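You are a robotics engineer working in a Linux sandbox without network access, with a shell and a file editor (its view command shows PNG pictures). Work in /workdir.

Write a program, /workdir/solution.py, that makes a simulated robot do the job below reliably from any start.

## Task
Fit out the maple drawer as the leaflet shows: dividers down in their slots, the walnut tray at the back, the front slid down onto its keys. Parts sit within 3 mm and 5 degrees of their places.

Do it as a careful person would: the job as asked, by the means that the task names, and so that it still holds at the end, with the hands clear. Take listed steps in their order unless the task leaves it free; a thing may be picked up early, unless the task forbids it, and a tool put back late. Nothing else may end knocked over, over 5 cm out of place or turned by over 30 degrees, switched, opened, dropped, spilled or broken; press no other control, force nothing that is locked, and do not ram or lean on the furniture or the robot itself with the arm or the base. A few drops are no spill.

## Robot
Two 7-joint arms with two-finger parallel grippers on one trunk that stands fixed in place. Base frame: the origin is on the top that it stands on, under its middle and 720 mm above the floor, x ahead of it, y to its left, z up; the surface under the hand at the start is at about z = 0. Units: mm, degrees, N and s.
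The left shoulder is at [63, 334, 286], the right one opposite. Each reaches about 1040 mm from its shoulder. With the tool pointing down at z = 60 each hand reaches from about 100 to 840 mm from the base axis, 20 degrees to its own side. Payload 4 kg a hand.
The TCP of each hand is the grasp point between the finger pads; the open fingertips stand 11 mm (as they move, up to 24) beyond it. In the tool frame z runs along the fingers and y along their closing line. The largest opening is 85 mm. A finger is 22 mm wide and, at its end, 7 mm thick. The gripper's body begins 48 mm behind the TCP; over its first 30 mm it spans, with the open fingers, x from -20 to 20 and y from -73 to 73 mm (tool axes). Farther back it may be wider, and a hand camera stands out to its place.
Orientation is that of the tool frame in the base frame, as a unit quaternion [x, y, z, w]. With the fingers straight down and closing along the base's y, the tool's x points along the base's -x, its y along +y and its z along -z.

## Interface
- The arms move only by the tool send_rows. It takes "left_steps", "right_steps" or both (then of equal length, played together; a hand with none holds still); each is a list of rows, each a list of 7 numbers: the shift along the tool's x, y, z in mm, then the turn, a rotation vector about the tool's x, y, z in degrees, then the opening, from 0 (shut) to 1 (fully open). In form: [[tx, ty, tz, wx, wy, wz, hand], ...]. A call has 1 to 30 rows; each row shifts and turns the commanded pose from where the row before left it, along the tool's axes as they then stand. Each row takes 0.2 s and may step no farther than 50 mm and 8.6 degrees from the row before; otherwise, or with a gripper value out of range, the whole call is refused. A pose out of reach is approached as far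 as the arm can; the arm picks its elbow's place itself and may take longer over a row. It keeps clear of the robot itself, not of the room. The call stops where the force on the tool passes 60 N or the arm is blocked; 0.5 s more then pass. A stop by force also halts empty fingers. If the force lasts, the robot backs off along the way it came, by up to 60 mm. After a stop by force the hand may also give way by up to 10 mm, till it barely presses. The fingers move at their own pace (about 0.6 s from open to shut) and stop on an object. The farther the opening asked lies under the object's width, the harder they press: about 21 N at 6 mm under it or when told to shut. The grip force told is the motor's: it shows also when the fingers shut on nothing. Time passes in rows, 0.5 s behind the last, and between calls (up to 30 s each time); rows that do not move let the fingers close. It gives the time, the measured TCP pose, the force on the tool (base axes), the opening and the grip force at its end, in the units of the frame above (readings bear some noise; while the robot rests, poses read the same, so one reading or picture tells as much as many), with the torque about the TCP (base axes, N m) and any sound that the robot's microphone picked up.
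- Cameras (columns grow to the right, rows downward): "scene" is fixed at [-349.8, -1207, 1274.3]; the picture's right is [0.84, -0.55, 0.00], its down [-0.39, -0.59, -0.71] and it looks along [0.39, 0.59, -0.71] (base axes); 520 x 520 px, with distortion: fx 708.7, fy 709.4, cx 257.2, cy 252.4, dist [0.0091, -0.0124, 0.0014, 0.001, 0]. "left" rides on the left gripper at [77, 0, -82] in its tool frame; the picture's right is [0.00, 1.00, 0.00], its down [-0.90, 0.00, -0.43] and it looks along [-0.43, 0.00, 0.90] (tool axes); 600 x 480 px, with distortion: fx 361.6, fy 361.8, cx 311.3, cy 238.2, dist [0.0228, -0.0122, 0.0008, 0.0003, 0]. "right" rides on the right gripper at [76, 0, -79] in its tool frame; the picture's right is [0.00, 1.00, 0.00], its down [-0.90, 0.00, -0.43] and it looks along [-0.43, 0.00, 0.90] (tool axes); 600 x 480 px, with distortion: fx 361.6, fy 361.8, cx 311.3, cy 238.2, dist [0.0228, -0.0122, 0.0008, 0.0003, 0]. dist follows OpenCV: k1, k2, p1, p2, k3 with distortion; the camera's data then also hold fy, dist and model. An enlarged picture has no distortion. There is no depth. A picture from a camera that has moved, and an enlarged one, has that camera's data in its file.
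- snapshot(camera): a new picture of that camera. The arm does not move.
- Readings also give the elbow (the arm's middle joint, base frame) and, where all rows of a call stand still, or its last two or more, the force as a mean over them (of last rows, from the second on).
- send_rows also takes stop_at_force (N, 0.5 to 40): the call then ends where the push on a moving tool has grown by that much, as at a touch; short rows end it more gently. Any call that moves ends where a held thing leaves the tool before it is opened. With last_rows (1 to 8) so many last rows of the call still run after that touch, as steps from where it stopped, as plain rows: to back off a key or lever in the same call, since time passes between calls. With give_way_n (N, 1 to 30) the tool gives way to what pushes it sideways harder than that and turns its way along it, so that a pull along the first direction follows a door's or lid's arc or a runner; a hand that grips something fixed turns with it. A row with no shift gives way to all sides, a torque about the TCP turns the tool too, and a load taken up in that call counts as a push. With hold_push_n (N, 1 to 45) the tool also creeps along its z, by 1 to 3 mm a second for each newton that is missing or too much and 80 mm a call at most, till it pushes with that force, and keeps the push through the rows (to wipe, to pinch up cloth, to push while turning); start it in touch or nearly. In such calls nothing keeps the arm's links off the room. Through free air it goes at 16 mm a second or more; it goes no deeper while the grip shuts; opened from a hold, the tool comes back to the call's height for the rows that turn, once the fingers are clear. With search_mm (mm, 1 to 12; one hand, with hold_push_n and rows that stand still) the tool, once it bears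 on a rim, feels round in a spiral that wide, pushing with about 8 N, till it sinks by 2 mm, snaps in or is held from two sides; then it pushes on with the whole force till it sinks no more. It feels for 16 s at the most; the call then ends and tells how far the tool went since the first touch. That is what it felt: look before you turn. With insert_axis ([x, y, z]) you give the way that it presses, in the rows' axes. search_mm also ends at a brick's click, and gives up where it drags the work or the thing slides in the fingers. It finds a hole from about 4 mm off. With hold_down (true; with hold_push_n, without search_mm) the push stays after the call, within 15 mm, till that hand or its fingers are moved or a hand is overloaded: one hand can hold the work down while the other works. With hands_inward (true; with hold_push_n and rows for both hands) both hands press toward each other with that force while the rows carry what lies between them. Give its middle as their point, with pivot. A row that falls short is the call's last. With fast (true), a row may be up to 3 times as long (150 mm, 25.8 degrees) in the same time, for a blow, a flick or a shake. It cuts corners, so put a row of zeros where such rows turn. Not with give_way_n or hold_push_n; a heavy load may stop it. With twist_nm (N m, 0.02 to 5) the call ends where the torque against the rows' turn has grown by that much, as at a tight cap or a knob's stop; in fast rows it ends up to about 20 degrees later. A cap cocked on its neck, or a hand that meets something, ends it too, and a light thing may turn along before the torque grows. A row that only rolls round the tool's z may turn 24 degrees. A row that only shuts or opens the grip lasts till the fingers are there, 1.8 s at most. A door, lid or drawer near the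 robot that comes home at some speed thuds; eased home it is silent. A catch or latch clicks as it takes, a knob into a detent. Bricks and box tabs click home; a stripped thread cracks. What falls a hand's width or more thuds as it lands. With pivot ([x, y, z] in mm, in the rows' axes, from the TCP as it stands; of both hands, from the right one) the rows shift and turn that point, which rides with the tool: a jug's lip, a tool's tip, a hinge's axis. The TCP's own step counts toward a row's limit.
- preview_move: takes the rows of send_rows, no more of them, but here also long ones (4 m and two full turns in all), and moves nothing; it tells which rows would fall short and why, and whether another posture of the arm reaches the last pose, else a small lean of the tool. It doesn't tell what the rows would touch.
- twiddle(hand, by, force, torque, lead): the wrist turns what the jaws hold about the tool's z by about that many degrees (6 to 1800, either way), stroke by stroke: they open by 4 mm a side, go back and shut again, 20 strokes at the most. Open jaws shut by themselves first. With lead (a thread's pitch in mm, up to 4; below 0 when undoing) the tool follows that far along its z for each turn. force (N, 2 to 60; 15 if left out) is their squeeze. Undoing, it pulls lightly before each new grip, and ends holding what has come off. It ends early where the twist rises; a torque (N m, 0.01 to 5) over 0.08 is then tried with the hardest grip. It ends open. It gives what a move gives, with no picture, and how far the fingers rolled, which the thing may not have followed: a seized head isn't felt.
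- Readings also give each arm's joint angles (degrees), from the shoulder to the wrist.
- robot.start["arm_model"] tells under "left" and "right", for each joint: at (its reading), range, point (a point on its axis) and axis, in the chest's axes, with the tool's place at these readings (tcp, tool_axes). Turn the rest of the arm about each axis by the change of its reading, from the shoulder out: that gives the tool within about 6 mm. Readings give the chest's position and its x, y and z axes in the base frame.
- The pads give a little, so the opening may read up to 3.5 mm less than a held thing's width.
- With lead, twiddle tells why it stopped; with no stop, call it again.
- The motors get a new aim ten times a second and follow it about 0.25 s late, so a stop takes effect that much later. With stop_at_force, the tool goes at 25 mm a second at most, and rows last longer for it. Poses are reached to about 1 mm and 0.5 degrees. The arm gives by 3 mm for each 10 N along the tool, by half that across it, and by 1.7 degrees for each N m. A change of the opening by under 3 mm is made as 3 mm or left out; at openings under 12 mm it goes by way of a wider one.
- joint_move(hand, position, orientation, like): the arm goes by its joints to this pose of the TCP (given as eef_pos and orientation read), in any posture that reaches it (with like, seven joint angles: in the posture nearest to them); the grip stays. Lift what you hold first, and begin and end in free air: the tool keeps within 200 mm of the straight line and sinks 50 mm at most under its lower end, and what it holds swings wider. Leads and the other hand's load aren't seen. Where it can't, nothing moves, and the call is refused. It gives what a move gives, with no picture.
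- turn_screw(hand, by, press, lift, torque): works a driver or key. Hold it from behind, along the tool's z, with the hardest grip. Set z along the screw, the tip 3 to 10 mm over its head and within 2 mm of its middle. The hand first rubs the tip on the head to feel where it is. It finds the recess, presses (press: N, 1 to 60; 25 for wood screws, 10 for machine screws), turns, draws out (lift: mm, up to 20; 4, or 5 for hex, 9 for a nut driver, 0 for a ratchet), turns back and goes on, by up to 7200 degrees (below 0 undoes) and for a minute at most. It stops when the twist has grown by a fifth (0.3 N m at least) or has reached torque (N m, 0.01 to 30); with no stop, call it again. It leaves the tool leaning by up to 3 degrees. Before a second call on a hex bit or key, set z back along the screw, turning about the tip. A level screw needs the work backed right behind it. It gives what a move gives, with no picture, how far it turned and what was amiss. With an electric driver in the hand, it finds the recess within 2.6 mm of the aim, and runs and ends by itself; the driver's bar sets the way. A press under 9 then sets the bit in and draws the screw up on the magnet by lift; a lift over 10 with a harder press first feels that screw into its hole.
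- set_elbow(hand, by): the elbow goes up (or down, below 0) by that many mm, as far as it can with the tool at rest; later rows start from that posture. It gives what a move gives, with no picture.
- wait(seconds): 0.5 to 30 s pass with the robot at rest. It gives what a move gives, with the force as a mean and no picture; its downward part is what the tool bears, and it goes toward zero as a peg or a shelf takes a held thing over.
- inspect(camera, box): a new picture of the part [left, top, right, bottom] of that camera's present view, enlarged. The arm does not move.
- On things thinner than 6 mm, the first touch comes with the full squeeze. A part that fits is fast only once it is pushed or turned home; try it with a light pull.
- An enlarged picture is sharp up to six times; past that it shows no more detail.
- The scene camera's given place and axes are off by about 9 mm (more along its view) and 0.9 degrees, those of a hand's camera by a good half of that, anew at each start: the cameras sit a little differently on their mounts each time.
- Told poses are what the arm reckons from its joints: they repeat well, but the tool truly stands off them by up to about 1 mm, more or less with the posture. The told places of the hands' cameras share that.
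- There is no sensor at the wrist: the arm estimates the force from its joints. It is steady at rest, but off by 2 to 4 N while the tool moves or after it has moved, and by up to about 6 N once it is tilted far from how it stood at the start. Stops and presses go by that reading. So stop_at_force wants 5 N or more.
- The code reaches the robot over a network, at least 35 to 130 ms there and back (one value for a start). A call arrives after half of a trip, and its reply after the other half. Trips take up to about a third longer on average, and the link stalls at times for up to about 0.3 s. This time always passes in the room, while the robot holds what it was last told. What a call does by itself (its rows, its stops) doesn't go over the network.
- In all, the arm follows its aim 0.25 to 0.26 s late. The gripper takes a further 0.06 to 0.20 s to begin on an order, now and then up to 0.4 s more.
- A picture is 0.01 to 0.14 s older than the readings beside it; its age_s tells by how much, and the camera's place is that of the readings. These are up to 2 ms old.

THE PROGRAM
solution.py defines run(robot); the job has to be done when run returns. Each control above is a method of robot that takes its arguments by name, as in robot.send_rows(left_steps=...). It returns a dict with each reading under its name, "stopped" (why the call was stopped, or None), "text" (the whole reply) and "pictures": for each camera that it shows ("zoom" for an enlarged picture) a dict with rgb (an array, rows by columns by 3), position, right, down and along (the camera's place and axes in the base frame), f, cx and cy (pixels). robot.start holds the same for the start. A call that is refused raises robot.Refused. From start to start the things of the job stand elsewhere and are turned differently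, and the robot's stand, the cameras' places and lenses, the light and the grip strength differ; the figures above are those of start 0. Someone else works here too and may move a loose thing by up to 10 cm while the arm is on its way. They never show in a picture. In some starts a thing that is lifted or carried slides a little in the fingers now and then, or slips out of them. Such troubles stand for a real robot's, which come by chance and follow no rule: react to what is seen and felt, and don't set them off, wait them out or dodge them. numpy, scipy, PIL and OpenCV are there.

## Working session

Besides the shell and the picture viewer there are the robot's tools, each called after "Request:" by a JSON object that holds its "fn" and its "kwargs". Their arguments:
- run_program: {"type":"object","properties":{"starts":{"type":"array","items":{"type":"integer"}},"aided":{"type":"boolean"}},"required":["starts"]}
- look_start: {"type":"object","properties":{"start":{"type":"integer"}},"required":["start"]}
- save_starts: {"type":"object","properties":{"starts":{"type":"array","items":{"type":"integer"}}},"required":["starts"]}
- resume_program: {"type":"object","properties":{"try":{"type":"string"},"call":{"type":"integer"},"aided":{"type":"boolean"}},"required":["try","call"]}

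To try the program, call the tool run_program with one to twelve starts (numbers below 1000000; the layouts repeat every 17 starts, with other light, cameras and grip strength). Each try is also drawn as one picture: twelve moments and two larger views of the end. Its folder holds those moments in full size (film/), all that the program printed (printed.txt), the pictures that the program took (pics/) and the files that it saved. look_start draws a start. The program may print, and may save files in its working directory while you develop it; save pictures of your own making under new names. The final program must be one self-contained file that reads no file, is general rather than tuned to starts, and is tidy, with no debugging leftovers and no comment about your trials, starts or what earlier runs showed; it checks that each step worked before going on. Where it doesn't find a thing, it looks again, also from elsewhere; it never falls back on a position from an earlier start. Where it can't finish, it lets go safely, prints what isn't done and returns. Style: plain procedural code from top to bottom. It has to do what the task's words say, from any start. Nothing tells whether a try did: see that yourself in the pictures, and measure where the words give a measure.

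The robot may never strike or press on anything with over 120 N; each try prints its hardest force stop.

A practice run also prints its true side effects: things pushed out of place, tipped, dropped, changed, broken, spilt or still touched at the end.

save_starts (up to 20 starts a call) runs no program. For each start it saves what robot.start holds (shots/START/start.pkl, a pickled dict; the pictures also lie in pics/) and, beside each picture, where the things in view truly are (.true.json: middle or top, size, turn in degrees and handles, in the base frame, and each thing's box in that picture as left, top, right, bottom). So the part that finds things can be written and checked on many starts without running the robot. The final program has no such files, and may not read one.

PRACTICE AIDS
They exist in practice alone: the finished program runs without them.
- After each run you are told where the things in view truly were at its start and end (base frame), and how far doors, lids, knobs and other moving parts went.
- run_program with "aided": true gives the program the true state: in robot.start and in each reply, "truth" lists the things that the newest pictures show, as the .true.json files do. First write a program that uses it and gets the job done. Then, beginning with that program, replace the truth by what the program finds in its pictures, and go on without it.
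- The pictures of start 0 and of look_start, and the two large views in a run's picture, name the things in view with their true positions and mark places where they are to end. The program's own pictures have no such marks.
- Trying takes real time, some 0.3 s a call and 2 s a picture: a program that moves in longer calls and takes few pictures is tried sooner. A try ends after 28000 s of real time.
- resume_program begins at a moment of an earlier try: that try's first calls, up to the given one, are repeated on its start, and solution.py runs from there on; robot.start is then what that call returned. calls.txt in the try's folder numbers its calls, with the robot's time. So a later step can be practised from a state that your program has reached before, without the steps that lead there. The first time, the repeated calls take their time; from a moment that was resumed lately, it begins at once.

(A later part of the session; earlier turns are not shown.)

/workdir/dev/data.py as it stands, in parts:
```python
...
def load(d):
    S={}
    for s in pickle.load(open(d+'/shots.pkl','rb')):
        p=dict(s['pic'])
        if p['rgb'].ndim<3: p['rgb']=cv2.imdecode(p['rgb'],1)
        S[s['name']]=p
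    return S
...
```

```bash
cd /workdir; cat src/d_finding.py; cat src/a_geometry.py
```

```text
# ---------------------------------------------------------------- finding the things

GOOD_SCORE = 0.42
TABLE = (np.array([[(-900, -1500, -90), (1500, 1500, 0)]], float), np.eye(4))
LEAFLET = (np.array([[(x, -380, 0), (800, 350, z)] for x, z in ((580, 80), (615, 170), (655, 270))], float), np.eye(4))
TRUNK = (np.array([[(-200, -170, 0), (130, 170, 400)]], float), np.eye(4))
TABLE_SPOTS = [np.array([x, y, 40.0]) for y in range(-500, 501, 200) for x in (250, 450)]


def new_thing(job, kind, pose, lost=False):
    thing = SimpleNamespace(kind=kind, shape=SHAPES[kind], pose=pose, parent=None, lost=lost, seated=False, tumbled=False)
    job.things.append(thing)
    return thing


def middle_of(thing):
    return carry(place_of(thing), [0, 0, -thing.shape.size[2] / 2])


def free_hand(job, spot):
    """The empty hand on the side of the spot, with the other one out of its way."""
    hand = min(job.hands, key=lambda hand: (bool(load_of(job, hand)), -hand.side * spot[1]))
    park(job, hand.other)
    hand.opening = 85
    return hand


def survey(job, hand, x, y):
    travel(job, hand, tool_pose(x, y, 490, 180))
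    return look(job, hand)


def look_around(job, hand, spot, distance):
    """Views of a spot from four sides."""
    views = []
    for turn, pitches in ((90, (0, -15)), (0, (0, -10)), (0, (30, 20, -25)), (-90, (0, -15))):
        poses = [view_pose(spot, bearing(hand, spot) + 180 + hand.side * turn, distance, pitch) for pitch in pitches]
        travel(job, hand, within_reach(hand, min(poses, key=lambda pose: strain(hand, pose))))
        views.append(look(job, hand))
    return views


def refit(job, views, thing, spread, doubt):
    """Fit a thing anew near where it is taken to be, and give the score. A poor fit changes nothing."""
    guess, others = place_of(thing), obstacles(job, thing)
    pose, score = settle(views, thing.shape, guess, spread, others, 600 + 60 * int(max(spread)))
    pose = refine(views, thing.shape, pose, doubt, others, guess)
    log('refit', thing.kind, round(score, 2), numbers(inv(guess) @ pose)) #dev
    show(views[-1], [(thing.shape, pose, others)], thing.kind) #dev
    if score > GOOD_SCORE - 0.07:
        put(thing, pose)
    return score


def score_needed(job, thing):
    """A large part that is lost may lie on the box and hide much of it."""
    covered = thing is job.box and any(t.lost and t.kind in ('tray', 'front') for t in job.things)
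    return GOOD_SCORE - 0.15 * covered


def still_there(job, views, thing):
    """Follow a thing that may have been pushed along the table; it is lost if its place shows empty."""
    others = obstacles(job, thing)
    shown = sum(len(in_sight(view, thing.shape, place_of(thing), others)[0]) for view in views)
    if not thing.lost and shown > 0.15 * len(thing.shape.points) * len(views):
        thing.lost = refit(job, views, thing, (12, 12, 0.5, 0, 0, 2), (9, 9, 0.5, 0.1, 0.1, 2)) < score_needed(job, thing)
    return not thing.lost


def calibrate(job, hand, view):
    """Find the box, and from its looks from several sides how the camera really sits on the hand."""
    shape = SHAPES['box']
    corners = corners_of([((-150, -125, -40), (150, 125, 0))])
    box, score = locate(view, shape, 85, spread=(6, 6, 12, 0, 0, 1.5))
    log('box', score, numbers(box)) #dev
    if score < GOOD_SCORE:
        return False
    box, sights = level(box, 85), []
    views = look_around(job, hand, box[:3, 3], 340)
    for view in views:
        pose, _ = settle([view], shape, box, (20, 20, 14, 1, 1, 2), tries=3000)
        pose, _ = settle([view], shape, pose, (4, 4, 6, 1.5, 1.5, 0.7))
        sights.append(inv(view.eye) @ refine([view], shape, pose, (20, 20, 20, 3, 3, 3)))

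    def misfit(guess):
        mount, place = shift(*guess[:6]), box @ shift(*guess[6:])
        gaps = [(carry(view.told @ mount @ sight, corners) - carry(place, corners)).ravel() * 300 / sight[2, 3]
                for view, sight in zip(views, sights)]
        return np.concatenate(gaps + [guess[:3] / 20, guess[3:6] / 2, guess[8:11] * [1.0, 4, 4]])

    result = least_squares(misfit, np.zeros(12))
    log('calib', hand.name, result.x, result.fun.std()) #dev
    if result.fun.std() > 0.6:
        return False
    hand.mount = shift(*result.x[:6])
    box = box @ shift(*result.x[6:])
    for view in views:
        view.eye = view.told @ hand.mount
    job.box.pose = max((box, box @ HALF_TURN), key=lambda pose: score_of(views, shape, pose))
    job.box.lost = False
    return True


def find_box(job, hand):
    """Find the box again after it was moved."""
    old = job.box.pose
    for dx, dy in ((0, 0), (0, 90), (0, -90), (-90, 0)):
        spot = old[:3, 3] + [dx, dy, 0]
        travel(job, hand, within_reach(hand, view_pose(spot, bearing(hand, spot) + 180, 480)))
        views = [look(job, hand)]
        carried = [(t.shape.blocks, place_of(t)) for t in job.things if t.parent is hand]
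        pose, score = locate(views[0], job.box.shape, 85, carried)
        log('BOX again', score, numbers(inv(old) @ pose)) #dev
        if score > score_needed(job, job.box) - 0.07:
            job.box.pose, job.box.lost = min((pose, pose @ HALF_TURN), key=lambda pose: -pose[:3, 0] @ old[:3, 0]), False
            if still_there(job, views, job.box):
                return
    raise RuntimeError('the box is not to be seen')


def find_rack(job, hand, number, view):
    """Find a rack by the parts that stand in it, and take a closer look at it."""
    members = RACKS[number].members
    group = group_shape([(SHAPES[kind], place) for kind, place in members])
    others = obstacles(job)
    pose, score = locate(view, group, 46, others)
    log('rack', score, numbers(pose)) #dev
    if score < GOOD_SCORE - 0.07:
        return False
    views = []
    for turn in (90, -90):
        travel(job, hand, easiest(hand, [view_pose(pose[:3, 3], yaw_of(pose) + turn + a, 320) for a in (-60, -30, 0, 30, 60)]))
        views.append(look(job, hand))
    pose, score = max((settle(views, group, pose @ turn, (3, 3, 2, 0, 0, 1), others) for turn in (np.eye(4), HALF_TURN)),
                      key=lambda entry: entry[1])
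    if score < GOOD_SCORE:
        return False
    pose = refine(views, group, pose, (5, 5, 1, 0.1, 0.1, 1), others)
    log('rack', score, numbers(pose)) #dev
    for kind, place in members:
        new_thing(job, kind, pose @ place)
    job.racks.append((RACKS[number].blocks, pose))
    return True


def tries_at(job, middle):
    """How often the hands have gone for the present part at this place."""
    return sum(norm(middle - other) < 8 for other in job.tried)


def search(job, thing):
    """Look for a lost part around where it was last, then farther off. A doubtful find waits for a few more looks."""
    shunned = [middle for middle in job.tried if tries_at(job, middle) > 3]
    last = middle_of(thing) * [1, 1, 0] + [0, 0, 40]
    spots, finds = [last] + sorted(TABLE_SPOTS, key=lambda spot: norm(spot - last)), [(0, None)]
    for count in range(len(spots)):
        spot = spots.pop(0)
        hand = free_hand(job, spot)
        views = look_around(job, hand, spot, 330)
        for other in job.things:
            if other.kind in ('box', 'tray', 'front') and other.parent is None:
                still_there(job, views, other)
        if job.box.lost:
            find_box(job, hand)
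        others = obstacles(job) + job.racks
        pose, score = locate_anyhow(views, thing.shape, spot, thing.pose, others, others + [TABLE], shunned)
        log('SEARCH', thing.kind, score, numbers(pose)); searched(job, views, thing, spot, pose, score) #dev
        there = carry(pose, [0, 0, -thing.shape.size[2] / 2]) * [1, 1, 0] + [0, 0, 40]
        if norm(there - spot) < 110:
            finds.append((score, pose))
        elif score > max(GOOD_SCORE - 0.06, *(find[0] for find in finds)):
            spots.insert(0, there)
            continue
        score, pose = max(finds, key=lambda find: find[0])
        if score > GOOD_SCORE + max(-0.06, 0.08 - 0.04 * count):
            thing.tumbled |= pose[2, 2] < 0.97
            righted = pose @ flips(thing.shape)[2 * int(thing.kind in ('slat', 'tray') and pose[2, 2] < 0)]
            thing.pose, thing.lost = at_rest(thing.shape, righted), False
            return
    raise RuntimeError(f'a {thing.kind} part is not to be seen')


def take_stock(job):
    """Each hand finds the box, and then the rack and the loose part on its side."""
    for hand, number, kind, height in zip(job.hands[::-1], (1, 0), ('tray', 'front'), (33, 107)):
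        park(job, hand.other)
        if not any(calibrate(job, hand, survey(job, hand, x, hand.side * y))
                   for x, y in ((480, 90), (480, 0), (400, 0), (520, -80), (400, 180))):
            raise RuntimeError('the box is not to be seen')
        for x, y in ((490, 420), (490, 280), (420, 520), (400, 350), (520, 150)):
            view = survey(job, hand, x, hand.side * y)
            if find_rack(job, hand, number, view):
                break
        else:
            raise RuntimeError('a rack is not to be seen')
        pose, score = locate(view, SHAPES[kind], height, obstacles(job), (5, 5, 4, 0, 0, 1.5))
        log(kind, score, numbers(pose)) #dev
        thing = new_thing(job, kind, pose if score > GOOD_SCORE else job.racks[-1][1], lost=score <= GOOD_SCORE)
        if thing.lost or not still_there(job, look_around(job, hand, middle_of(thing), 330), thing):
            search(job, thing)
"""Fit out the maple drawer: dividers, tray, slats and front. Units: mm, degrees, N.

Poses are 4 x 4 matrices in the base frame. Every part has its origin in the middle
of its top and its x along its length; the keys of the box are on its -y side.
"""
from itertools import product
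from types import SimpleNamespace

import cv2
import numpy as np
from numpy.linalg import inv, norm
from scipy import fft
from scipy.optimize import least_squares
from scipy.spatial.transform import Rotation


# ---------------------------------------------------------------- poses

def frame(turn, place):
    pose = np.eye(4)
    pose[:3, :3] = turn
    pose[:3, 3] = place
    return pose


def shift(x=0.0, y=0.0, z=0.0, rx=0.0, ry=0.0, rz=0.0):
    """The pose made of a shift and a rotation vector."""
    return frame(Rotation.from_rotvec([rx, ry, rz], degrees=True).as_matrix(), [x, y, z])


def numbers(pose):
    """The shift and the rotation vector of a pose."""
    return np.r_[pose[:3, 3], Rotation.from_matrix(pose[:3, :3]).as_rotvec(degrees=True)]


def carry(pose, points):
    return np.asarray(points, float) @ pose[:3, :3].T + pose[:3, 3]


def wrap(angle):
    return (angle + 180) % 360 - 180


def yaw_of(pose):
    return np.degrees(np.arctan2(-pose[0, 1], pose[1, 1]))


def level(pose, z=None):
    """The same place and heading, without any tilt."""
    return shift(pose[0, 3], pose[1, 3], pose[2, 3] if z is None else z, rz=yaw_of(pose))


HALF_TURN = shift(rz=180)
DOWN = shift(ry=180)
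MOUNT = shift(76.8, 0, -81, ry=-25.5) @ shift(rz=90)


# ---------------------------------------------------------------- the parts of the kit

def make_shape(lines, blocks, step, size=None):
    """A shape is points along its edges, their directions, the blocks that it fills and its size."""
    points, ways = [], []
    for start, end in np.array(lines, float):
        count = max(2, round(norm(end - start) / step))
        points.append(start + np.outer((np.arange(count) + 0.5) / count, end - start))
        ways.append(np.tile((end - start) / norm(end - start), (count, 1)))
    return SimpleNamespace(points=np.vstack(points), ways=np.vstack(ways), blocks=np.array(blocks, float),
                           size=np.array(size, float))


def corners_of(blocks):
    return np.array([corner for block in blocks for corner in product(*np.transpose(block))], float)


def block_shape(blocks, step):
    """The twelve edges of each block."""
    lines = [(corners[a], corners[a + bit]) for corners in corners_of(blocks).reshape(-1, 8, 3)
             for bit in (1, 2, 4) for a in range(8) if not a & bit]
    return make_shape(lines, blocks, step)


def stretches(half, cuts, margin):
    """What is left of -half..half between the 7 mm wide cuts."""
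    ends = [-half + margin] + [c + s * (3.5 + margin) for c in cuts for s in (-1, 1)] + [half - margin]
    return list(zip(ends[::2], ends[1::2]))


def tub_shape(length, width, height, wall, floor, slots_x, slots_y):
    """An open box with upright slots in its walls."""
    lines, blocks = [], []
    for along, across, slots, order in ((length / 2, width / 2, slots_x, [0, 1, 2]),
                                        (width / 2, length / 2, slots_y, [1, 0, 2])):
        for side in (-1, 1):
            outer, inner, low = side * across, side * (across - wall), floor - height
            found = [((2 - along, outer, z), (along - 2, outer, z)) for z in (0, -height)]
            for a, b in stretches(along - wall, slots, 1.5):
                found += [((a, inner, z), (b, inner, z)) for z in (0, low)]
            for edge in [c + s for c in slots for s in (-3.5, 3.5)]:
                found.append(((edge, inner, -2), (edge, inner, low + 3)))
            lines += [np.array(line)[:, order] for line in found]
            blocks.append(np.sort(np.array([(-along, inner, -height), (along, outer, 0)])[:, order], 0))
    blocks.append(((-length / 2, -width / 2, -height), (length / 2, width / 2, floor - height)))
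    return make_shape(lines, blocks, 6, (length, width, height))


def plate_shape(length, height, notches_up=(), notches_down=(), tabs=()):
    """A 6 mm board with chamfered corners, notches, and tabs at the ends named."""
    half, lines = length / 2, []
    feet = [end * (half - 6.5 * (end in tabs)) for end in (-1, 1)]
    for y in (-3, 3):
        lines += [((a, y, 0), (b, y, 0)) for a, b in stretches(half, notches_up, 2.5)]
        lines += [((a, y, -height), (b, y, -height))
                  for a, b in stretches(half - 6 * bool(tabs), notches_down, 3)]
        for cuts, top in ((notches_up, -2), (notches_down, -20)):
            lines += [((c + s, y, top), (c + s, y, top - 17)) for c in cuts for s in (-3.5, 3.5)]
        for x, foot in zip((-half, half), feet):
            lines += [((x, y, -2), (x, y, 1 - height / 2)), ((foot, y, -1 - height / 2), (foot, y, 2 - height))]
        lines += [((end * (half - 6), y, -20), (end * (half - 2), y, -20)) for end in tabs]
    for x, inward in [(-half, 2), (half, -2)] + [(c + 3.5 * s, 2 * s) for c in notches_up for s in (-1, 1)]:
        lines += [((x, -2, -2), (x, 2, -2)), ((x + inward, -2, 0), (x + inward, 2, 0))]
    blocks = [((feet[0], -3, -height), (feet[1], 3, 0))] + [((-half, -3, -20), (half, 3, 0))] * bool(tabs)
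    return make_shape(lines, blocks, 3 if tabs else 4, (length, 6, height))


def front_shape():
    """The drawer front: the bevel, the frame and the knob are on its -y side, the grooves in its back."""
    lines = [((-153, y, z), (153, y, z)) for y in (-8, 8) for z in (0, -105)]
    lines += [((x, y, -2), (x, y, -103)) for x in (-155, 155) for y in (-8, 8)]
    lines += [((x, -6, 0), (x, 6, 0)) for x in (-155, 155)]
    for inset, y in ((4, -12), (11.3, -14), (17.8, -14)):
        lines += [((inset - 153, y, z), (153 - inset, y, z)) for z in (-inset, inset - 105)]
        lines += [((x, y, -2 - inset), (x, y, inset - 103)) for x in (inset - 155, 155 - inset)]
    lines += [((c + s, 8, -37), (c + s, 8, -101)) for c in (-90, 90) for s in (-4.8, 4.8)]
    rim = [(11 * np.cos(a), -30, 11 * np.sin(a) - 52.5) for a in np.radians(range(0, 361, 30))]
    blocks = [((-155, -8, -105), (155, 8, 0)), ((-151, -12, -101), (151, 0, -4)), ((-8, -32, -60), (8, -12, -45))]
    return make_shape(lines + list(zip(rim, rim[1:])), blocks, 6, (310, 16, 105))


def group_shape(members):
    """Several shapes as one; members are (shape, pose) without any turn."""
    return SimpleNamespace(points=np.vstack([s.points + p[:3, 3] for s, p in members]),
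                           ways=np.vstack([s.ways for s, p in members]),
                           blocks=np.vstack([s.blocks + p[:3, 3] for s, p in members]))


SHAPES = {
    'box': tub_shape(300, 250, 85, 12, 8, (-46, 46), (-40, 12, 64)),
    'tray': tub_shape(273, 104, 33, 8, 5, (-65.8, 0, 65.8), ()),
    'long': plate_shape(233, 40, notches_up=(-70, -40, 12, 64)),
    'cross': plate_shape(283, 40, notches_down=(-46, 46)),
    'middle': plate_shape(98, 40, tabs=(-1, 1)),
    'side': plate_shape(98, 40, tabs=(-1,)),
    'slat': plate_shape(95, 28),
    'front': front_shape(),
}


def rack(kinds, pitch, half_width, half_length, more=()):
    """What a rack holds and the blocks that it fills, about the middle of the dividers' tops."""
    slots = pitch * (np.arange(len(kinds)) - (len(kinds) - 1) / 2)
    rails = [((x, a, -40), (x + 12, b, -26)) for x in (-half_width, half_width - 12)
             for a, b in stretches(half_length, slots, 0)]
    base = ((-half_width, -half_length, -46), (half_width, half_length, -40))
    return SimpleNamespace(members=[(kind, shift(0, y, SHAPES[kind].size[2] - 40)) for kind, y in zip(kinds, slots)],
                           blocks=np.array([base, *rails, *more], float))


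STAND = [((-68, 117, -46), (68, 158, -40))] + [((x, y, -40), (x + 12, y + 9, -24)) for x in (-68, 56) for y in (117, 149)]
RACKS = [rack(['long', 'cross'] * 2, 45, 65, 90, STAND), rack(['side', 'middle', 'side'] + ['slat'] * 3, 43, 25, 129)]
```

```bash
cd /workdir; cat src/b_vision.py
```

```text
# ---------------------------------------------------------------- seeing

def make_view(picture):
    """A picture without distortion, with the told pose of the hand that took it."""
    lens = np.array([[picture['f'], 0, picture['cx']],
                     [0, picture.get('fy', picture['f']), picture['cy']], [0, 0, 1]])
    image = np.sqrt(picture['rgb'].astype(np.float32) + 8)
    if picture.get('dist') is not None:
        maps = cv2.initUndistortRectifyMap(lens, np.array(picture['dist'], float), None, lens,
                                           image.shape[1::-1], cv2.CV_32FC1)
        image = cv2.remap(image, *maps, cv2.INTER_CUBIC, borderMode=cv2.BORDER_REPLICATE)
    axes = Rotation.from_matrix(np.stack([picture[k] for k in ('right', 'down', 'along')], 1))
    eye = frame(axes.as_matrix(), picture['position'])
    return SimpleNamespace(image=image, lens=lens, eye=eye, hand=eye @ inv(MOUNT), blockers=[],
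                           field=edge_field(image, 0.8))


def edge_field(image, blur):
    """For each pixel, how clear an edge it lies on, times (cos, sin) of twice its direction."""
    image = cv2.GaussianBlur(image, (0, 0), blur)
    gx, gy = cv2.Sobel(image, cv2.CV_32F, 1, 0), cv2.Sobel(image, cv2.CV_32F, 0, 1)
    field = np.dstack([(gx * gx - gy * gy).sum(2), (2 * gx * gy).sum(2)])
    power = norm(field, axis=2)
    floor = 6 * np.median(power[power > 0]) + 0.5 * cv2.GaussianBlur(power, (0, 0), 2.5)
    return field / (power + floor)[..., None]


def pixels(view, seen):
    """Where points, given in the camera's frame, lie in its picture."""
    depth = np.maximum(seen[..., 2:], 1)
    return seen[..., :2] / depth * view.lens.diagonal()[:2] + view.lens[:2, 2]


def behind(blocks, eye, points):
    """Which points the blocks hide from the eye; all in the blocks' frame."""
    ray = eye - points
    ray[np.abs(ray) < 1e-9] = 1e-9
    low = (blocks[:, None, 0] + 0.2 - points) / ray
    high = (blocks[:, None, 1] - 0.2 - points) / ray
    enter, leave = np.minimum(low, high).max(2), np.maximum(low, high).min(2)
    return ((leave > np.maximum(enter, 0)) & (enter < 1)).any(0)


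def in_sight(view, shape, pose, others):
    """The shape's edge points and directions that the view can show."""
    seen = carry(inv(view.eye) @ pose, shape.points)
    spot = pixels(view, seen)
    good = (seen[:, 2] > 20) & (spot > 6).all(1) & (spot < np.array(view.image.shape[1::-1]) - 7).all(1)
    for blocks, place in [(shape.blocks, pose)] + view.blockers + list(others):
        good &= ~behind(blocks, (inv(place) @ view.eye)[:3, 3], carry(inv(place) @ pose, shape.points))
    slant = norm(np.cross(seen, shape.ways @ (inv(view.eye) @ pose)[:3, :3].T), axis=1) / norm(seen, axis=1)
    good &= slant > 0.2
    return shape.points[good], shape.ways[good]


def projected(view, poses, points, ways):
    """Pixels of edge points for each of several poses, and the edges' unit normals there."""
    poses = (inv(view.eye) @ poses).astype(np.float32)
    turns = poses[:, :3, :3].transpose(0, 2, 1)
    seen = points.astype(np.float32) @ turns + poses[:, None, :3, 3]
    way = ways.astype(np.float32) @ turns
    run = way[..., :2] * seen[..., 2:] - seen[..., :2] * way[..., 2:]
    run /= np.sqrt((run * run).sum(2, keepdims=True)) + 1e-6
    return pixels(view, seen), run[..., ::-1] * np.float32([-1, 1])


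def agreement(sights, poses):
    """For each pose, how well the edge points in sight lie on edges of the pictures (up to 1)."""
    total, count = np.zeros(len(poses)), 0
    for view, points, ways in sights:
        if len(points):
            spot, normal = projected(view, poses, points, ways)
            field = cv2.remap(view.field, spot.astype(np.float32), None, cv2.INTER_LINEAR)
            nx, ny = normal[..., 0], normal[..., 1]
            total += (field[..., 0] * (nx * nx - ny * ny) + field[..., 1] * 2 * nx * ny).sum(1)
            count += len(points)
    return total / (count + 5)


def settle(views, shape, pose, spread, others=(), tries=600):
    """The best of many poses within about the spread (six numbers) of a guess, and its score."""
    chance = np.random.default_rng(0)
    best, width, score = np.zeros((1, 6)), np.array(spread, float), 0.0
    for _ in range(5):
        sights = [(view, *in_sight(view, shape, pose @ shift(*best[0]), others)) for view in views]
        thin = 1 + sum(len(sight[1]) for sight in sights) // 400
        sights = [(view, points[::thin], ways[::thin]) for view, points, ways in sights]
        steps = np.vstack([best, best[chance.integers(len(best), size=tries)]
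                           + chance.uniform(-1, 1, (tries, 6)) * width])
        poses = np.tile(np.eye(4), (len(steps), 1, 1))
        poses[:, :3, :3] = Rotation.from_rotvec(steps[:, 3:], degrees=True).as_matrix()
        poses[:, :3, 3] = steps[:, :3]
        scores = agreement(sights, pose @ poses)
        best, score = steps[np.argsort(-scores)[:8]], scores.max()
        width *= 0.45
        tries = max(200, tries // 2)
    return pose @ shift(*best[0]), score


def nearest_edges(view, spot, normal, reach):
    """How far along each normal the clearest edge within reach lies, and whether there is one."""
    steps = np.arange(-reach - 1.5, reach + 1.6, 0.5)
    line = spot[:, None] + steps[:, None] * normal[:, None]
    along = (normal[:, ::-1] * [1, -1])[:, None]
    profile = sum(cv2.remap(view.image, (line + k * along).astype(np.float32), None, cv2.INTER_CUBIC)
                  for k in (-2, -1, 0, 1, 2)) / 5
    slope = norm(profile[:, 2:] - profile[:, :-2], axis=2)
    left, middle, right = slope[:, :-2], slope[:, 1:-1], slope[:, 2:]
    steps = steps[2:-2]
    peaks = middle * (middle >= left) * (middle > right) * np.exp(-(steps / reach) ** 2)
    pick = np.arange(len(spot)), peaks.argmax(1)
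    bend = np.minimum(left[pick] - 2 * middle[pick] + right[pick], -1e-6)
    return steps[pick[1]] + 0.25 * (left - right)[pick] / bend, peaks[pick] > 0.2


def refine(views, shape, pose, doubt, others=(), guess=None):
    """Lay the shape's edges on those of the pictures. doubt says how far the pose may leave the guess."""
    guess = pose if guess is None else guess
    weight = 1 / np.maximum(doubt, 1e-3) ** 2
    nudges = np.array([np.eye(4)] + [shift(*row) for row in 0.2 * np.eye(6)])
    for reach in (3, 2, 1.5, 1.5):
        slopes, misses = [np.zeros((0, 6))], [np.zeros(0)]
        for view in views:
            points, ways = in_sight(view, shape, pose, others)
            if len(points):
                spot, normal = projected(view, pose @ nudges, points, ways)
                zoom = max(1.0, view.lens[0, 0] / 700)
                miss, found = nearest_edges(view, spot[0], normal[0], reach * zoom)
                slopes.append(((spot[1:] - spot[0]) * normal[0]).sum(2).T[found] / 0.2 / zoom)
                misses.append(miss[found] / zoom)
        slope, miss = np.vstack(slopes), np.concatenate(misses)
        step, away = np.zeros(6), numbers(inv(guess) @ pose)
        for _ in range(6):
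            trust = 1 / (0.4 ** 2 + (miss - slope @ step) ** 2 * (3 / reach) ** 2)
            step = np.linalg.solve((slope.T * trust) @ slope + np.diag(weight),
                                   (slope.T * trust) @ miss - weight * away)
        pose = pose @ shift(*step)
    return pose


def score_of(views, shape, pose, others=()):
    return agreement([(view, *in_sight(view, shape, pose, others)) for view in views], pose[None])[0]


def evidence(views, shape, pose, others):
    """How many edge points speak for a pose, less those that speak against it."""
    sights = [(view, *in_sight(view, shape, pose, others)) for view in views]
    return (agreement(sights, pose[None])[0] - 0.2) * sum(len(sight[1]) for sight in sights)


def candidates(views, shape, height, count):
    """Level poses at which the outline of the shape's top shows best, anywhere in the pictures."""
    cell, size = 2.5, 400
    eye, look = views[0].eye[:3, 3], views[0].eye[:3, :3] @ [0, -0.15, 1]
    corner = (eye + look * (height - eye[2]) / look[2])[:2] - cell * size / 2
    plane = np.array([[cell, 0, corner[0]], [0, cell, corner[1]], [0, 0, height], [0, 0, 1]])
    flags, field = cv2.INTER_LINEAR | cv2.WARP_INVERSE_MAP, 0
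    for view in views:
        warp = view.lens @ (inv(view.eye) @ plane)[:3]
        flat = cv2.warpPerspective(cv2.GaussianBlur(view.image, (0, 0), 0.6), warp, (size, size), flags=flags)
        keep = cv2.erode(cv2.warpPerspective(view.keep, warp, (size, size), flags=flags), np.ones((3, 3)))
        field += edge_field(flat, 0.7) * (keep & cv2.erode(np.uint8(flat[..., 0] > 0), np.ones((7, 7))))[..., None]
    spectrum = fft.fft2(field[..., 0] + np.complex64(1j) * field[..., 1])
    top = (shape.points[:, 2] > -13) & (shape.ways[:, 2] == 0)
    points = (shape.points[top, 0] + 1j * shape.points[top, 1]) / cell
    normals = -(shape.ways[top, 0] + 1j * shape.ways[top, 1]) ** 2
    best, heading = np.zeros((size, size), np.float32), np.zeros((size, size))
    for yaw in np.arange(0, 180, 1.5):
        turn = np.exp(1j * np.radians(yaw))
        spots = np.round(points * turn)
        stamp = np.zeros((size, size), np.complex64)
        np.add.at(stamp, (spots.imag.astype(int), spots.real.astype(int)), normals * turn ** 2)
        score = fft.ifft2(spectrum * fft.fft2(stamp).conj()).real
        heading[score > best] = yaw
        best = np.maximum(best, score)
    rows, columns = np.nonzero(best == cv2.dilate(best, np.ones((5, 5))))
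    order = np.argsort(-best[rows, columns])[:count]
    return [shift(*(corner + cell * np.array([columns[k], rows[k]])), height, rz=heading[rows[k], columns[k]])
            for k in order]


def clearance(points, others):
    """The least distance of the points from the blocks; below zero inside one."""
    least = 99.0
    for blocks, place in others:
        local = carry(inv(place), points)
        out = np.maximum(blocks[:, None, 0] - local, local - blocks[:, None, 1])
        least = min(least, (norm(np.maximum(out, 0), axis=2) + np.minimum(out.max(2), 0)).min())
    return least


def without_known(view, others):
    """The view with the fingers and the edges of known things wiped out."""
    keep = np.ones(view.image.shape[:2], np.uint8)
    for blocks, place in others:
        points, _ = in_sight(view, block_shape(blocks, 1.5), place, others)
        keep[tuple(np.round(pixels(view, carry(inv(view.eye) @ place, points))).astype(int).T[::-1])] = 0
    for corners in carry(inv(view.eye) @ view.hand, corners_of(view.blockers[0][0][2:])).reshape(-1, 8, 3):
        cv2.fillConvexPoly(keep, cv2.convexHull(pixels(view, corners).astype(np.int32)), 0)
    keep = cv2.erode(keep, np.ones((3, 3)))
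    return SimpleNamespace(**{**vars(view), 'field': view.field * keep[..., None], 'keep': keep})


def locate(view, shape, height, others=(), spread=(5, 5, 1, 0, 0, 1.5), count=10):
    """Look for an upright thing all over a picture, where nothing else stands: its best pose and score."""
    free = [pose for pose in candidates([without_known(view, others)], shape, height, 5 * count)
            if clearance(carry(pose, shape.points), others) > -2 and abs(pose[1, 3]) < 700]
    found = [settle([view], shape, pose @ turn, spread, others, 300)
             for pose in free[:count] for turn in (np.eye(4), HALF_TURN)]
    return max(found + [(np.eye(4), 0.0)], key=lambda entry: entry[1])


def edges_in_space(views, spot, count):
    """Straight edges near a spot that the views agree on, as pairs of ends, the best first."""
    heights, shares = np.arange(0, 150, 2.0), np.linspace(0.05, 0.95, 7, dtype=np.float32)[:, None]
    found = []
    for view in views:
        eye = view.eye[:3, 3]
        for ends in cv2.createLineSegmentDetector().detect(np.uint8(15 * view.image.mean(2)))[0].reshape(-1, 2, 2):
            rays = np.c_[ends, [1, 1]] @ inv(view.lens).T @ view.eye[:3, :3].T
            trace = np.clip(ends[0] + shares * (ends[1] - ends[0]), 0, np.array(view.keep.shape[::-1]) - 1).astype(int)
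            if norm(ends[1] - ends[0]) < 18 or rays[:, 2].max() > -0.3 or view.keep[trace[:, 1], trace[:, 0]].mean() < 0.5:
                continue
            places = eye + rays[:, None] * ((heights - eye[2]) / rays[:, 2:])[..., None]
            if norm(places.mean((0, 1))[:2] - spot[:2]) > 240:
                continue
            total = 0
            for other in views:
                if other is not view:
                    first, last = pixels(other, carry(inv(other.eye), places)).astype(np.float32)
                    run = (last - first[:, None]).reshape(-1, 1, 2)
                    field = cv2.remap(other.field, np.repeat(first, len(last), 0)[:, None] + shares * run,
                                      None, cv2.INTER_LINEAR).mean(1)
                    dx, dy = run[:, 0].T
                    total += (field[:, 0] * (dy * dy - dx * dx) - field[:, 1] * 2 * dx * dy) / (dx * dx + dy * dy + 1)
            low, high = divmod(total.argmax(), len(heights))
            found.append((total.max() * norm(ends[1] - ends[0]) ** 0.3, places[0, low], places[1, high]))
    edges = []
    for _, start, end in sorted(found, key=lambda entry: -entry[0]):
        if len(edges) < count and all(norm(np.cross([start - a, end - a], b - a), axis=1).max() > 1.5 * norm(b - a)
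                                      for a, b in edges):
            edges.append((start, end))
    return edges


def flips(shape):
    """The four ways in which a part fills the same space."""
    middle = shift(z=-shape.size[2] / 2)
    return [middle @ turn @ inv(middle) for turn in (np.eye(4), HALF_TURN, DOWN, DOWN @ HALF_TURN)]


def without_paper(view):
    """The view with the leaflet wiped out: what is pale, and stands behind the work."""
    rows, columns = np.indices(view.keep.shape)
    rays = np.dstack([columns, rows, np.ones_like(rows)]) @ inv(view.lens).T @ view.eye[:3, :3].T
    far = view.eye[0, 3] + rays[..., 0] * view.eye[2, 3] / np.maximum(-rays[..., 2], 0.01) > 500
    pale = np.uint8(far & (view.image[..., 0] < 1.17 * view.image[..., 2]) & (view.image[..., 2] > 5))
    keep = view.keep & (1 - cv2.dilate(cv2.morphologyEx(pale, cv2.MORPH_OPEN, np.ones((3, 3))), np.ones((9, 9))))
    return SimpleNamespace(**{**vars(view), 'field': view.field * keep[..., None], 'keep': keep})


def locate_anyhow(views, shape, spot, last, others, solids, shunned):
    """Look for a part that may lie in any way, where it was last and along each unknown edge: its pose and score."""
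    length, width, height = shape.size
    bare = [without_known(view, others) for view in views]
    if shape is not SHAPES['front']:
        bare = [without_paper(view) for view in bare]
    hull = block_shape([((-length / 2, -width / 2, -height), (length / 2, width / 2, 0))], length / 11)
    sights = [(view, hull.points, hull.ways) for view in bare]
    rolls = np.array([shift(rx=roll) @ shift(y=side * width / 2) for roll in range(0, 360, 3) for side in (-1, 1)])

    def possible(pose):
        return all(norm(carry(pose, [0, 0, -height / 2]) - middle) > 20 for middle in shunned)

    guesses = []
    for start, end in edges_in_space(bare, spot, 40):
        way = (end - start) / norm(end - start)
        line = frame(Rotation.align_vectors([way], [[1, 0, 0]])[0].as_matrix(), (start + end) / 2)
        play = abs(length - norm(end - start)) / 2
        poses = np.vstack([line @ shift(x) @ rolls for x in np.linspace(-play, play, 3 + min(8, int(play / 4)))])
        scores = agreement(sights, poses)
        for k in np.argsort(-scores)[:12]:
            if clearance(carry(poses[k], hull.points), solids) > -5 and possible(poses[k]):
                guesses.append((scores[k], poses[k]))
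                break

    def best_of(poses, spread, count):
        poses = [settle(bare, shape, pose, spread, others, 400)[0] for pose in poses]
        poses = [pose for pose in poses if -3.5 < clearance(carry(pose, shape.points), solids) < 6 and possible(pose)]
        return sorted(poses, key=lambda pose: -evidence(bare, shape, pose, others))[:count]

    face = block_shape([((-length / 2, -height / 2, -20), (length / 2, height / 2, 0))], 4)
    flat = [pose @ shift(0, -height / 2, -width / 2, rx=90) for pose in candidates(bare, face, width, 30)]
    poses = [pose for pose in flat if clearance(carry(pose, hull.points), solids) > -3 and possible(pose)][:4]
    poses += [last] + [pose for _, pose in sorted(guesses, key=lambda entry: -entry[0])[:10]]
    poses = best_of(poses, (8, 2, 2, 4, 1.5, 1.5), 3)
    poses = best_of([pose @ flip for pose in poses for flip in flips(shape)], (5, 4, 2, 20, 0.7, 0.7), 2)
    poses = best_of([pose @ flip for pose in poses for flip in flips(shape)], (height / 10, 1, height / 10, 3, 0.5, 0.5), 1)
    if not poses:
        return np.eye(4), 0.0
    pose = refine(views, shape, poses[0], (2, 2, 2, 3, 2, 2), others)
    pose = max((pose @ flip for flip in flips(shape)),
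               key=lambda pose: score_of(bare, shape, pose, others) + 0.005 * np.sum(pose[:3, :3] * last[:3, :3]))
    return pose, score_of(bare, shape, pose, others)


def at_rest(shape, pose):
    """A board that shows nearly flat on the table lies quite flat on it."""
    if carry(pose, shape.points)[:, 2].max() > 11:
        return pose
    middle = carry(pose, [0, 0, -shape.size[2] / 2])
    flat = shift(*middle[:2], 3, rz=np.degrees(np.arctan2(pose[1, 0], pose[0, 0]))) @ shift(rx=90 * np.sign(pose[2, 1]))
    return flat @ shift(z=shape.size[2] / 2)
```

```bash
cd /workdir; ls runs/022_start12; cat runs/022_start12/printed.txt | tail -20; grep -n "STOP\|hold\|DROP\|grip\|LOWERED\|=====" runs/022_start12/log.txt | cut -c1-220 | head -100
```

```text
calls.pkl
calls.txt
film
film.png
fit028tray.jpg
fit056front.jpg
fit060box.jpg
fit068box.jpg
fit070box.jpg
fit072long.jpg
fit078box.jpg
fit078long.jpg
fit080obs.jpg
fit082obs.jpg
fit085box.jpg
fit085long.jpg
fit094box.jpg
fit094long.jpg
fit099long.jpg
fit105box.jpg
fit105long.jpg
fit107obs.jpg
fit109obs.jpg
fit112box.jpg
fit112long.jpg
fit121box.jpg
fit121long.jpg
fit127cross.jpg
fit133box.jpg
fit133cross.jpg
fit135obs.jpg
fit137obs.jpg
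fit140box.jpg
fit140cross.jpg
fit150box.jpg
fit150cross.jpg
fit158cross.jpg
fit164box.jpg
fit164cross.jpg
fit166obs.jpg
fit168obs.jpg
fit171box.jpg
fit171cross.jpg
fit181box.jpg
fit181cross.jpg
fit184middle.jpg
fit190box.jpg
fit190middle.jpg
fit192obs.jpg
fit194obs.jpg
fit197middle.jpg
fit206box.jpg
fit206middle.jpg
fit209side.jpg
fit224search.jpg
fit228box.jpg
fit228tray.jpg
fit233search.jpg
fit237box.jpg
fit237tray.jpg
fit239side.jpg
fit247side.jpg
fit250side.jpg
fit259box.jpg
fit259side.jpg
fit261obs.jpg
fit263obs.jpg
fit266box.jpg
fit266side.jpg
fit282search.jpg
fit286front.jpg
fit288side.jpg
fit298side.jpg
fit300side.jpg
fit306side.jpg
fit308side.jpg
fit316box.jpg
fit316side.jpg
fit318obs.jpg
fit320obs.jpg
fit323box.jpg
fit323side.jpg
fit333box.jpg
fit333side.jpg
fit336side.jpg
fit343box.jpg
fit343side.jpg
fit347obs.jpg
fit349obs.jpg
fit352box.jpg
fit352side.jpg
fit362box.jpg
fit362side.jpg
fit368tray.jpg
fit382search.jpg
fit386box.jpg
fit391search.jpg
fit395box.jpg
fit399search.jpg
fit403box.jpg
fit413search.jpg
fit417box.jpg
fit425search.jpg
fit435search.jpg
fit439box.jpg
fit441tray.jpg
fit451obs.jpg
fit453obs.jpg
fit464box.jpg
fit464tray.jpg
fit468slat.jpg
fit479search.jpg
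fit483box.jpg
fit487slat.jpg
fit497slat.jpg
fit502slat.jpg
fit510box.jpg
fit510slat.jpg
fit510tray.jpg
fit512obs.jpg
fit514obs.jpg
fit517slat.jpg
fit517tray.jpg
fit525box.jpg
fit525slat.jpg
fit525tray.jpg
fit530slat.jpg
fit541search.jpg
fit545box.jpg
fit552search.jpg
fit558slat.jpg
fit567slat.jpg
fit569slat.jpg
fit579box.jpg
fit579slat.jpg
fit579tray.jpg
fit581obs.jpg
fit583obs.jpg
fit586slat.jpg
fit586tray.jpg
fit594box.jpg
fit594slat.jpg
fit594tray.jpg
fit602slat.jpg
fit608box.jpg
fit608slat.jpg
fit608tray.jpg
fit610obs.jpg
fit612obs.jpg
fit615slat.jpg
fit615tray.jpg
fit623box.jpg
fit623slat.jpg
fit623tray.jpg
fit628front.jpg
fit639search.jpg
fit649search.jpg
fit656front.jpg
fit664front.jpg
fit666front.jpg
fit678obs.jpg
fit680obs.jpg
fit695box.jpg
fit695front.jpg
log.txt
notes.pkl
pics
printed.txt
solution.py
41:[56] ===== long
51:[70] grip long left fit -14/-14 w 6.0 [ -0.   0.  14.  -0.  -0. 180.] room 3.1 turn 23
68:[88] LOWERED 1 [-0.73  0.69  0.19 -0.18 -0.01  0.03] [-2.5, 2.0, 4.9]
71:[94] ===== long
72:[94] grip long right fit -20/-20 w 6.0 [ -0.   0.  20.  -0.  -0. 180.] room 4.5 turn 65
91:[115] LOWERED 1 [-0.54 -0.04 -0.56  0.06 -0.09  0.31] [0.5, -0.1, 1.0]
94:[121] ===== cross
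95:[121] grip cross right fit -20/-20 w 6.0 [-0.  0. 20.  0. -0.  0.] room 4.5 turn 117
114:[144] LOWERED 1 [ 0.08 -0.31  0.26  0.04 -0.1   0.22] [2.0, -0.1, -0.3]
117:[150] ===== cross
118:[150] grip cross left fit -20/-20 w 6.0 [ -0.   0.  20.  -0.  -0. 180.] room 4.5 turn 2
138:[175] LOWERED 1 [-1.04 -0.92  0.62 -0.04 -0.05 -0.07] [2.9, 3.4, 2.4]
141:[181] ===== middle
142:[181] grip middle left fit -7/-6 w 6.0 [ -0.   0.  12. -16.   0. 179.] room 4.5 turn 22
159:[200] LOWERED 1 [ 0.21  0.02  0.4   0.06 -0.11 -0.16] [-1.7, -0.5, 6.7]
162:[206] ===== side
163:[206] grip side left fit -17/-17 w 6.0 [ -0.   0.  20.  -8.   0. 180.] room 4.5 turn 16
169:[214] STOP forced drop []
171:[214] DROPPED side [ 294.82 -111.51  166.66]
190:[237] grip side right UNFIT 48/50 w 40.0 [-32.  -0.  20.  90.   4.   4.] room 2.7 turn 27
194:[243] hold out -10.95 [367.19  14.77 233.19 -19.26  68.03 155.53] [ 2.15  0.   -4.55  0.   -5.    0.  ]
200:[247] grip side left fit -18/-17 w 6.0 [ -0.   0.  20.  -8.   0. 180.] room 4.5 turn 129
205:[257] STOP  ['left hand out of reach, approached as far as the arm can: row 8 (row 8: joint 7 at its end (1 is at the shoulder); short by 7.0 mm and 6.0 degrees)']
216:[264] STOP  ['left hand out of reach, approached as far as the arm can: row 1 (row 1: joint 7 at its end (1 is at the shoulder); short by 10.0 mm and 7.0 degrees)']
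217:[265] STOP  ['left hand out of reach, approached as far as the arm can: row 1 (row 1: joint 7 at its end (1 is at the shoulder); short by 5.0 mm and 3.0 degrees)']
222:[267] STOP  ['left hand out of reach, approached as far as the arm can: row 1 (row 1: joint 7 at its end (1 is at the shoulder); short by 12.0 mm and 8.0 degrees)']
223:[267] LOWERED 1 [-68.07  42.62 157.99  32.63  -5.07 -61.74] [-1.5, 2.7, 1.4]
224:[268] hold: set down [500.   300.    50.98 -46.59 173.87   0.  ]
229:[274] STOP stopped in row 6 (left hand): the force on the tool changed by as much as w []
230:[274] DROPPED side [427.1  347.66  48.78]
239:[286] grip side left UNFIT 37/37 w 40.0 [ 32.   7.  20.  -0. 127. 127.] room 5.1 turn 87
243:[292] hold out -12.17 [366.49 -11.8  235.76  -8.42 -53.65 156.4 ] [-8.    0.   -4.65  0.   -0.    0.  ]
250:[298] grip side right fit -15/-14 w 6.0 [-8.  0. 20.  0.  5.  0.] room 4.5 turn 13
254:[302] hold out -11.74 [ 374.13  -12.29  235.23  -12.67   57.13 -158.1 ] [-10.15   0.    -4.55   7.85  -0.   179.83]
260:[306] grip side right fit -12/-12 w 6.0 [-24.   0.  20.   0.  -0.   0.] room 4.5 turn 24
278:[327] LOWERED 1 [ 0.77  1.15  0.67  0.25  0.15 -0.19] [1.7, -1.0, 1.1]
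281:[333] ===== side
282:[333] grip side right fit -20/-20 w 6.0 [ -0.   0.  20.  -0.  -0. 180.] room 4.5 turn 83
301:[356] LOWERED 1 [ 0.29 -0.06  0.43  0.14  0.2   0.16] [1.4, -0.2, -0.2]
304:[362] ===== tray
305:[362] grip tray left fit -20/-19 w 8 [ -0. -48.  20.  -0.  -0. 180.] room 4.5 turn 61
311:[373] STOP forced drop []
313:[373] DROPPED tray [ 354.04 -129.91  157.85]
363:[439] grip tray right fit -20/-19 w 8 [ -0. -48.  20.  -0.  -0. 180.] room 4.5 turn 18
377:[458] LOWERED 1 [-1.26  0.01  0.03 -0.05  0.03  0.26] [1.7, -0.1, -0.6]
380:[464] ===== slat
381:[464] grip slat right fit -20/-15 w 6.0 [-0.  0. 20.  0. -0.  0.] room 2.0 turn 96
386:[473] STOP forced drop []
388:[473] DROPPED slat [402.24 -62.94 153.16]
396:[483] grip slat right UNFIT 46/46 w 28.0 [ -24.    7.   14.   16. -119. -119.] room 3.2 turn 16
401:[491] hold out -13.01 [372.67   9.89 229.54 -46.56   7.36 -11.58] [ 22.38   0.    -3.81   0.   -15.     0.  ]
408:[497] grip slat left fit -10/-9 w 6.0 [ 16.   0.  20.   0. -10.   0.] room 2.8 turn 133
428:[519] LOWERED 1 [-0.03 -0.72 -0.94  0.05  0.04  0.23] [-3.1, 2.5, 1.2]
432:[525] ===== slat
433:[525] grip slat right fit -20/-15 w 6.0 [-0.  0. 20.  0. -0.  0.] room 2.0 turn 95
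440:[535] STOP forced drop []
442:[535] DROPPED slat [ 408.98 -249.08  151.36]
457:[556] grip slat right UNFIT 49/49 w 28.0 [ 32.   0.  14. -90.  -0.  -0.] room 3.5 turn 8
461:[562] hold out -11.06 [368.14  10.62 228.93 -49.36 -10.17  -3.19] [-8.    0.   -4.65  0.   -0.    0.  ]
467:[567] grip slat left fit -18/-17 w 6.0 [ -0.   0.  20.   8.  -0. 180.] room 4.2 turn 53
487:[588] LOWERED 1 [-0.76  0.22 -0.12 -0.08  0.31 -0.03] [-1.9, 2.4, 2.5]
491:[594] ===== slat
492:[594] grip slat right fit -20/-15 w 6.0 [-0.  0. 20.  0. -0.  0.] room 2.0 turn 95
513:[617] LOWERED 1 [-0.29 -0.18  0.32 -0.27  0.24 -0.25] [0.1, -1.3, 3.7]
517:[623] ===== front
518:[623] grip front left fit -30/-30 w 22 [ -0.  -3.  30.  -0.  -0. 180.] room 4.5 turn 131
524:[633] STOP forced drop []
526:[633] DROPPED front [349.83 380.6  200.34]
540:[653] grip front left UNFIT 49/49 w 22 [ -0. -18.  52.  -0. 127. 127.] room 6.7 turn 106
544:[660] hold out -10.81 [369.86 -30.62 262.64   1.14 -54.3  168.69] [ 0.   -3.   -2.38  0.   -0.    0.  ]
550:[664] grip front right fit -22/-18 w 22 [-24.  -3.  30.   0.  -0.   0.] room 2.3 turn 11
565:[685] LOWERED 1 [-0.63 -0.09 13.72  0.13  0.24 -0.04] [1.8, -1.6, 0.7]
```

```bash
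cd /workdir; sed -n 190,240p runs/022_start12/log.txt | cut -c1-260; sed -n 255,280p runs/022_start12/calls.txt | cut -c1-260; python3 - <<'E'
import pickle
c=pickle.load(open('runs/022_start12/calls.pkl','rb'))
print(type(c), len(c)); print(type(c[0]), str(c[0])[:600])
E
```

```text
[237] grip side right UNFIT 48/50 w 40.0 [-32.  -0.  20.  90.   4.   4.] room 2.7 turn 27
[238] travel right [ 251. -250.  167.] -94 True [49.2, 6.7, 13.8, 132.2, 10.4, 52.3, 43.7]
[239] refit side 0.74 [ 0.04  0.19 -0.4   0.02 -0.07  0.  ]
[242] closed 39.9 34.3 [-0.13 -0.07 -0.67 -0.29 -0.37 -0.15] [1.9, -0.3, 0.1]
[243] hold out -10.95 [367.19  14.77 233.19 -19.26  68.03 155.53] [ 2.15  0.   -4.55  0.   -5.    0.  ]
[244] travel right [332. -13. 227.] -179 True [40.6, 5.6, 9.0, 142.7, -111.5, 26.5, 73.4]
[246] travel left [360. 128. 339.] 168 True [6.1, 1.4, 11.1, 118.7, -51.0, 70.2, 39.6]
[247] swing 0.44 [ 2.04 -1.29  3.49 -1.1  -1.59 -0.38]
[247] refit side 0.46 [-0.72 -0.08  2.06  0.38  1.86  0.02]
[247] TRUESLIP [ 0.5 -0.1 -3.1] tilt 51
[247] grip side left fit -18/-17 w 6.0 [ -0.   0.  20.  -8.   0. 180.] room 4.5 turn 129
[249] travel left [360. 101. 315.] -12 True [-14.1, 3.6, -15.9, 121.2, -53.3, 62.1, -140.1]
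[250] refit side 0.57 [ 1.14 -0.75  0.04 -0.01  0.    0.15]
[253] closed 6.3 33.5 [-0.48 -0.72 -0.02  0.49 -0.07 -0.11] [0.7, 2.6, 3.3]
[256] travel right [ 200. -570.  290.] 76 True [-44.8, 20.1, 42.5, 98.9, -21.4, 98.0, -11.8]
[257] STOP  ['left hand out of reach, approached as far as the arm can: row 8 (row 8: joint 7 at its end (1 is at the shoulder); short by 7.0 mm and 6.0 degrees)']
[257] travel left [304. -85. 155.] 88 False [106.0, 61.6, 114.9, 126.1, -82.1, 86.0, -175.3]
[258] REFUSED joint_move it found no way there; nothing moved
[259] TRUESLIP [-0.6  0.4 -3. ] tilt 31
[259] refit side 0.44 [ 0.   -0.2  -0.   -0.    0.   -0.23]
[259] refit box 0.6 [-1.95 -2.5   1.14  0.13  0.04  0.17]
[260] travel right [ 403. -321.  412.] 100 True [-9.9, 16.2, 23.4, 83.5, -37.3, 110.4, -49.7]
[261] anchor 0.62 [ 0.97 -1.53 -1.07] [-0.28 -0.86  0.42]
[262] travel right [ 248. -308.  412.] 70 True [-16.1, -17.4, 27.9, 114.5, -30.9, 97.5, -67.7]
[263] anchor 0.64 [-0.   -1.13 -1.05] [-0.72 -0.67  0.21]
[263] SLIDE 0.52 [-1.    0.37 -2.6  -0.    0.96 -0.15] [0.52 0.4  0.4  0.42]
[264] STOP  ['left hand out of reach, approached as far as the arm can: row 1 (row 1: joint 7 at its end (1 is at the shoulder); short by 10.0 mm and 7.0 degrees)']
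[265] STOP  ['left hand out of reach, approached as far as the arm can: row 1 (row 1: joint 7 at its end (1 is at the shoulder); short by 5.0 mm and 3.0 degrees)']
[266] TRUESLIP [ 0.  -0.1  0.2] tilt 31
[266] refit side 0.48 [ 0.   -0.38 -0.   -0.    0.    0.26]
[266] refit box 0.59 [ 0.01 -0.06  0.12  0.    0.05 -0.01]
[266] moved [-0.03 -0.06  0.04  0.    0.05 -0.01]
[267] STOP  ['left hand out of reach, approached as far as the arm can: row 1 (row 1: joint 7 at its end (1 is at the shoulder); short by 12.0 mm and 8.0 degrees)']
[267] LOWERED 1 [-68.07  42.62 157.99  32.63  -5.07 -61.74] [-1.5, 2.7, 1.4]
[268] hold: set down [500.   300.    50.98 -46.59 173.87   0.  ]
[269] travel right [ 200. -570.  290.] 76 True [-40.2, 21.9, 49.7, 99.0, -22.7, 99.3, -9.0]
[270] unwind [-74.0, 17.6, 2.6, 97.8, -14.8, 93.9, -24.8] [-76.  18.   0.  98. -14.  93. -25.] [-0.57 -0.13  0.44 -0.05 -0.1   0.47] None
[272] travel left [500. 300.  76.] 30 True [49.1, 74.5, 94.7, 107.4, -73.7, 89.6, -150.8]
[273] unwind [19.0, 33.7, 33.7, 127.9, -47.3, 27.3, 40.1] [  4.  35.   0. 106.   0.  39. 146.] [  47.5    92.51   27.4     4.4     3.63 -162.49] stopped (left hand): the force on the tool passed its limit at 98 N (the readings are from after the stop); the com
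[274] STOP stopped in row 6 (left hand): the force on the tool changed by as much as w []
[274] DROPPED side [427.1  347.66  48.78]
[277] travel left [427. 366. 275.] -87 True [51.9, 21.1, 77.6, 103.1, -21.3, 73.0, -61.5]
[278] unwind [-4.0, 10.4, 1.7, 101.2, 0.0, 68.5, -87.0] [ -6.  10.   0. 101.  -0.  68. -87.] [ 0.19 -0.96  0.3   0.13  0.2  -0.05] None
[281] travel left [447. 348. 275.] -177 True [-11.0, 13.3, -10.3, 97.7, 2.5, 69.2, -2.9]
[283] travel left [365. 344. 268.] -177 True [-13.9, -11.2, -8.8, 127.7, -3.5, 43.3, 4.6]
[285] travel left [428. 328. 275.] 93 True [-5.1, 10.8, -6.4, 100.7, 1.2, 68.6, 85.7]
[286] refit front 0.64 [ 0.24 -0.5  -0.62  0.29  0.01  0.01]
[286] SEARCH side 0.65 [393.52 311.48  20.92 -73.64 -60.8   62.09]
[286] LIES [414.0, 308.0, 21.0] 80.0 tilt 90 found [413. 308.  21.] tilt 89 OK
[286] grip side left UNFIT 37/37 w 40.0 [ 32.   7.  20.  -0. 127. 127.] room 5.1 turn 87
[287] travel left [409. 276. 146.] -100 True [21.1, 19.6, 16.1, 117.1, -7.7, 45.2, -79.9]
255 612.3 s send_rows
256 618.0 s send_rows
257 624.5 s send_rows
258 624.7 s snapshot
259 628.3 s send_rows
260 628.4 s inspect
261 631.6 s send_rows
262 631.7 s inspect
263 633.7 s send_rows
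264 634.5 s send_rows
265 634.6 s snapshot
266 635.7 s send_rows
267 638.7 s send_rows
268 645.9 s send_rows
269 648.8 s joint_move
270 650.0 s send_rows
271 654.6 s send_rows
272 664.4 s joint_move
273 666.3 s send_rows
274 667.7 s send_rows
275 669.1 s send_rows
276 674.1 s send_rows
277 678.3 s joint_move
278 679.5 s send_rows
279 679.6 s snapshot
280 684.1 s send_rows
<class 'list'> 701
<class 'tuple'> ('start', {}, {'stopped': None, 'text': 't: 0.0\nleft_eef_pos: [419.5, 186.9, 313.3]\nleft_orientation: [0.0, 1.0, 0.0, -0.001]\nleft_ft_force: [0.0, 0.0, 0.0]\nleft_ft_torque: [0.0, 0.0, 0.0]\nleft_opening: 85.2\nleft_grip_force: 0.0\nleft_joint angles: [-6.7, 14.5, -36.2, 91.7, 8.6, 76.8, 149.5]\nleft_elbow: [160.0, 348.1, 693.9]\nright_eef_pos: [423.0, -180.6, 346.1]\nright_orientation: [0.0, 1.0, 0.0, 0.0]\nright_ft_force: [0.0, 0.0, 0.0]\nright_ft_torque: [0.0, 0.0, 0.0]\nright_opening: 85.2\nright_grip_force: 0.0\nright_joint angles: [-12.2, 16.0, -46.0, 85.6, 11.5, 83.2, 146.0]\nright_e
```

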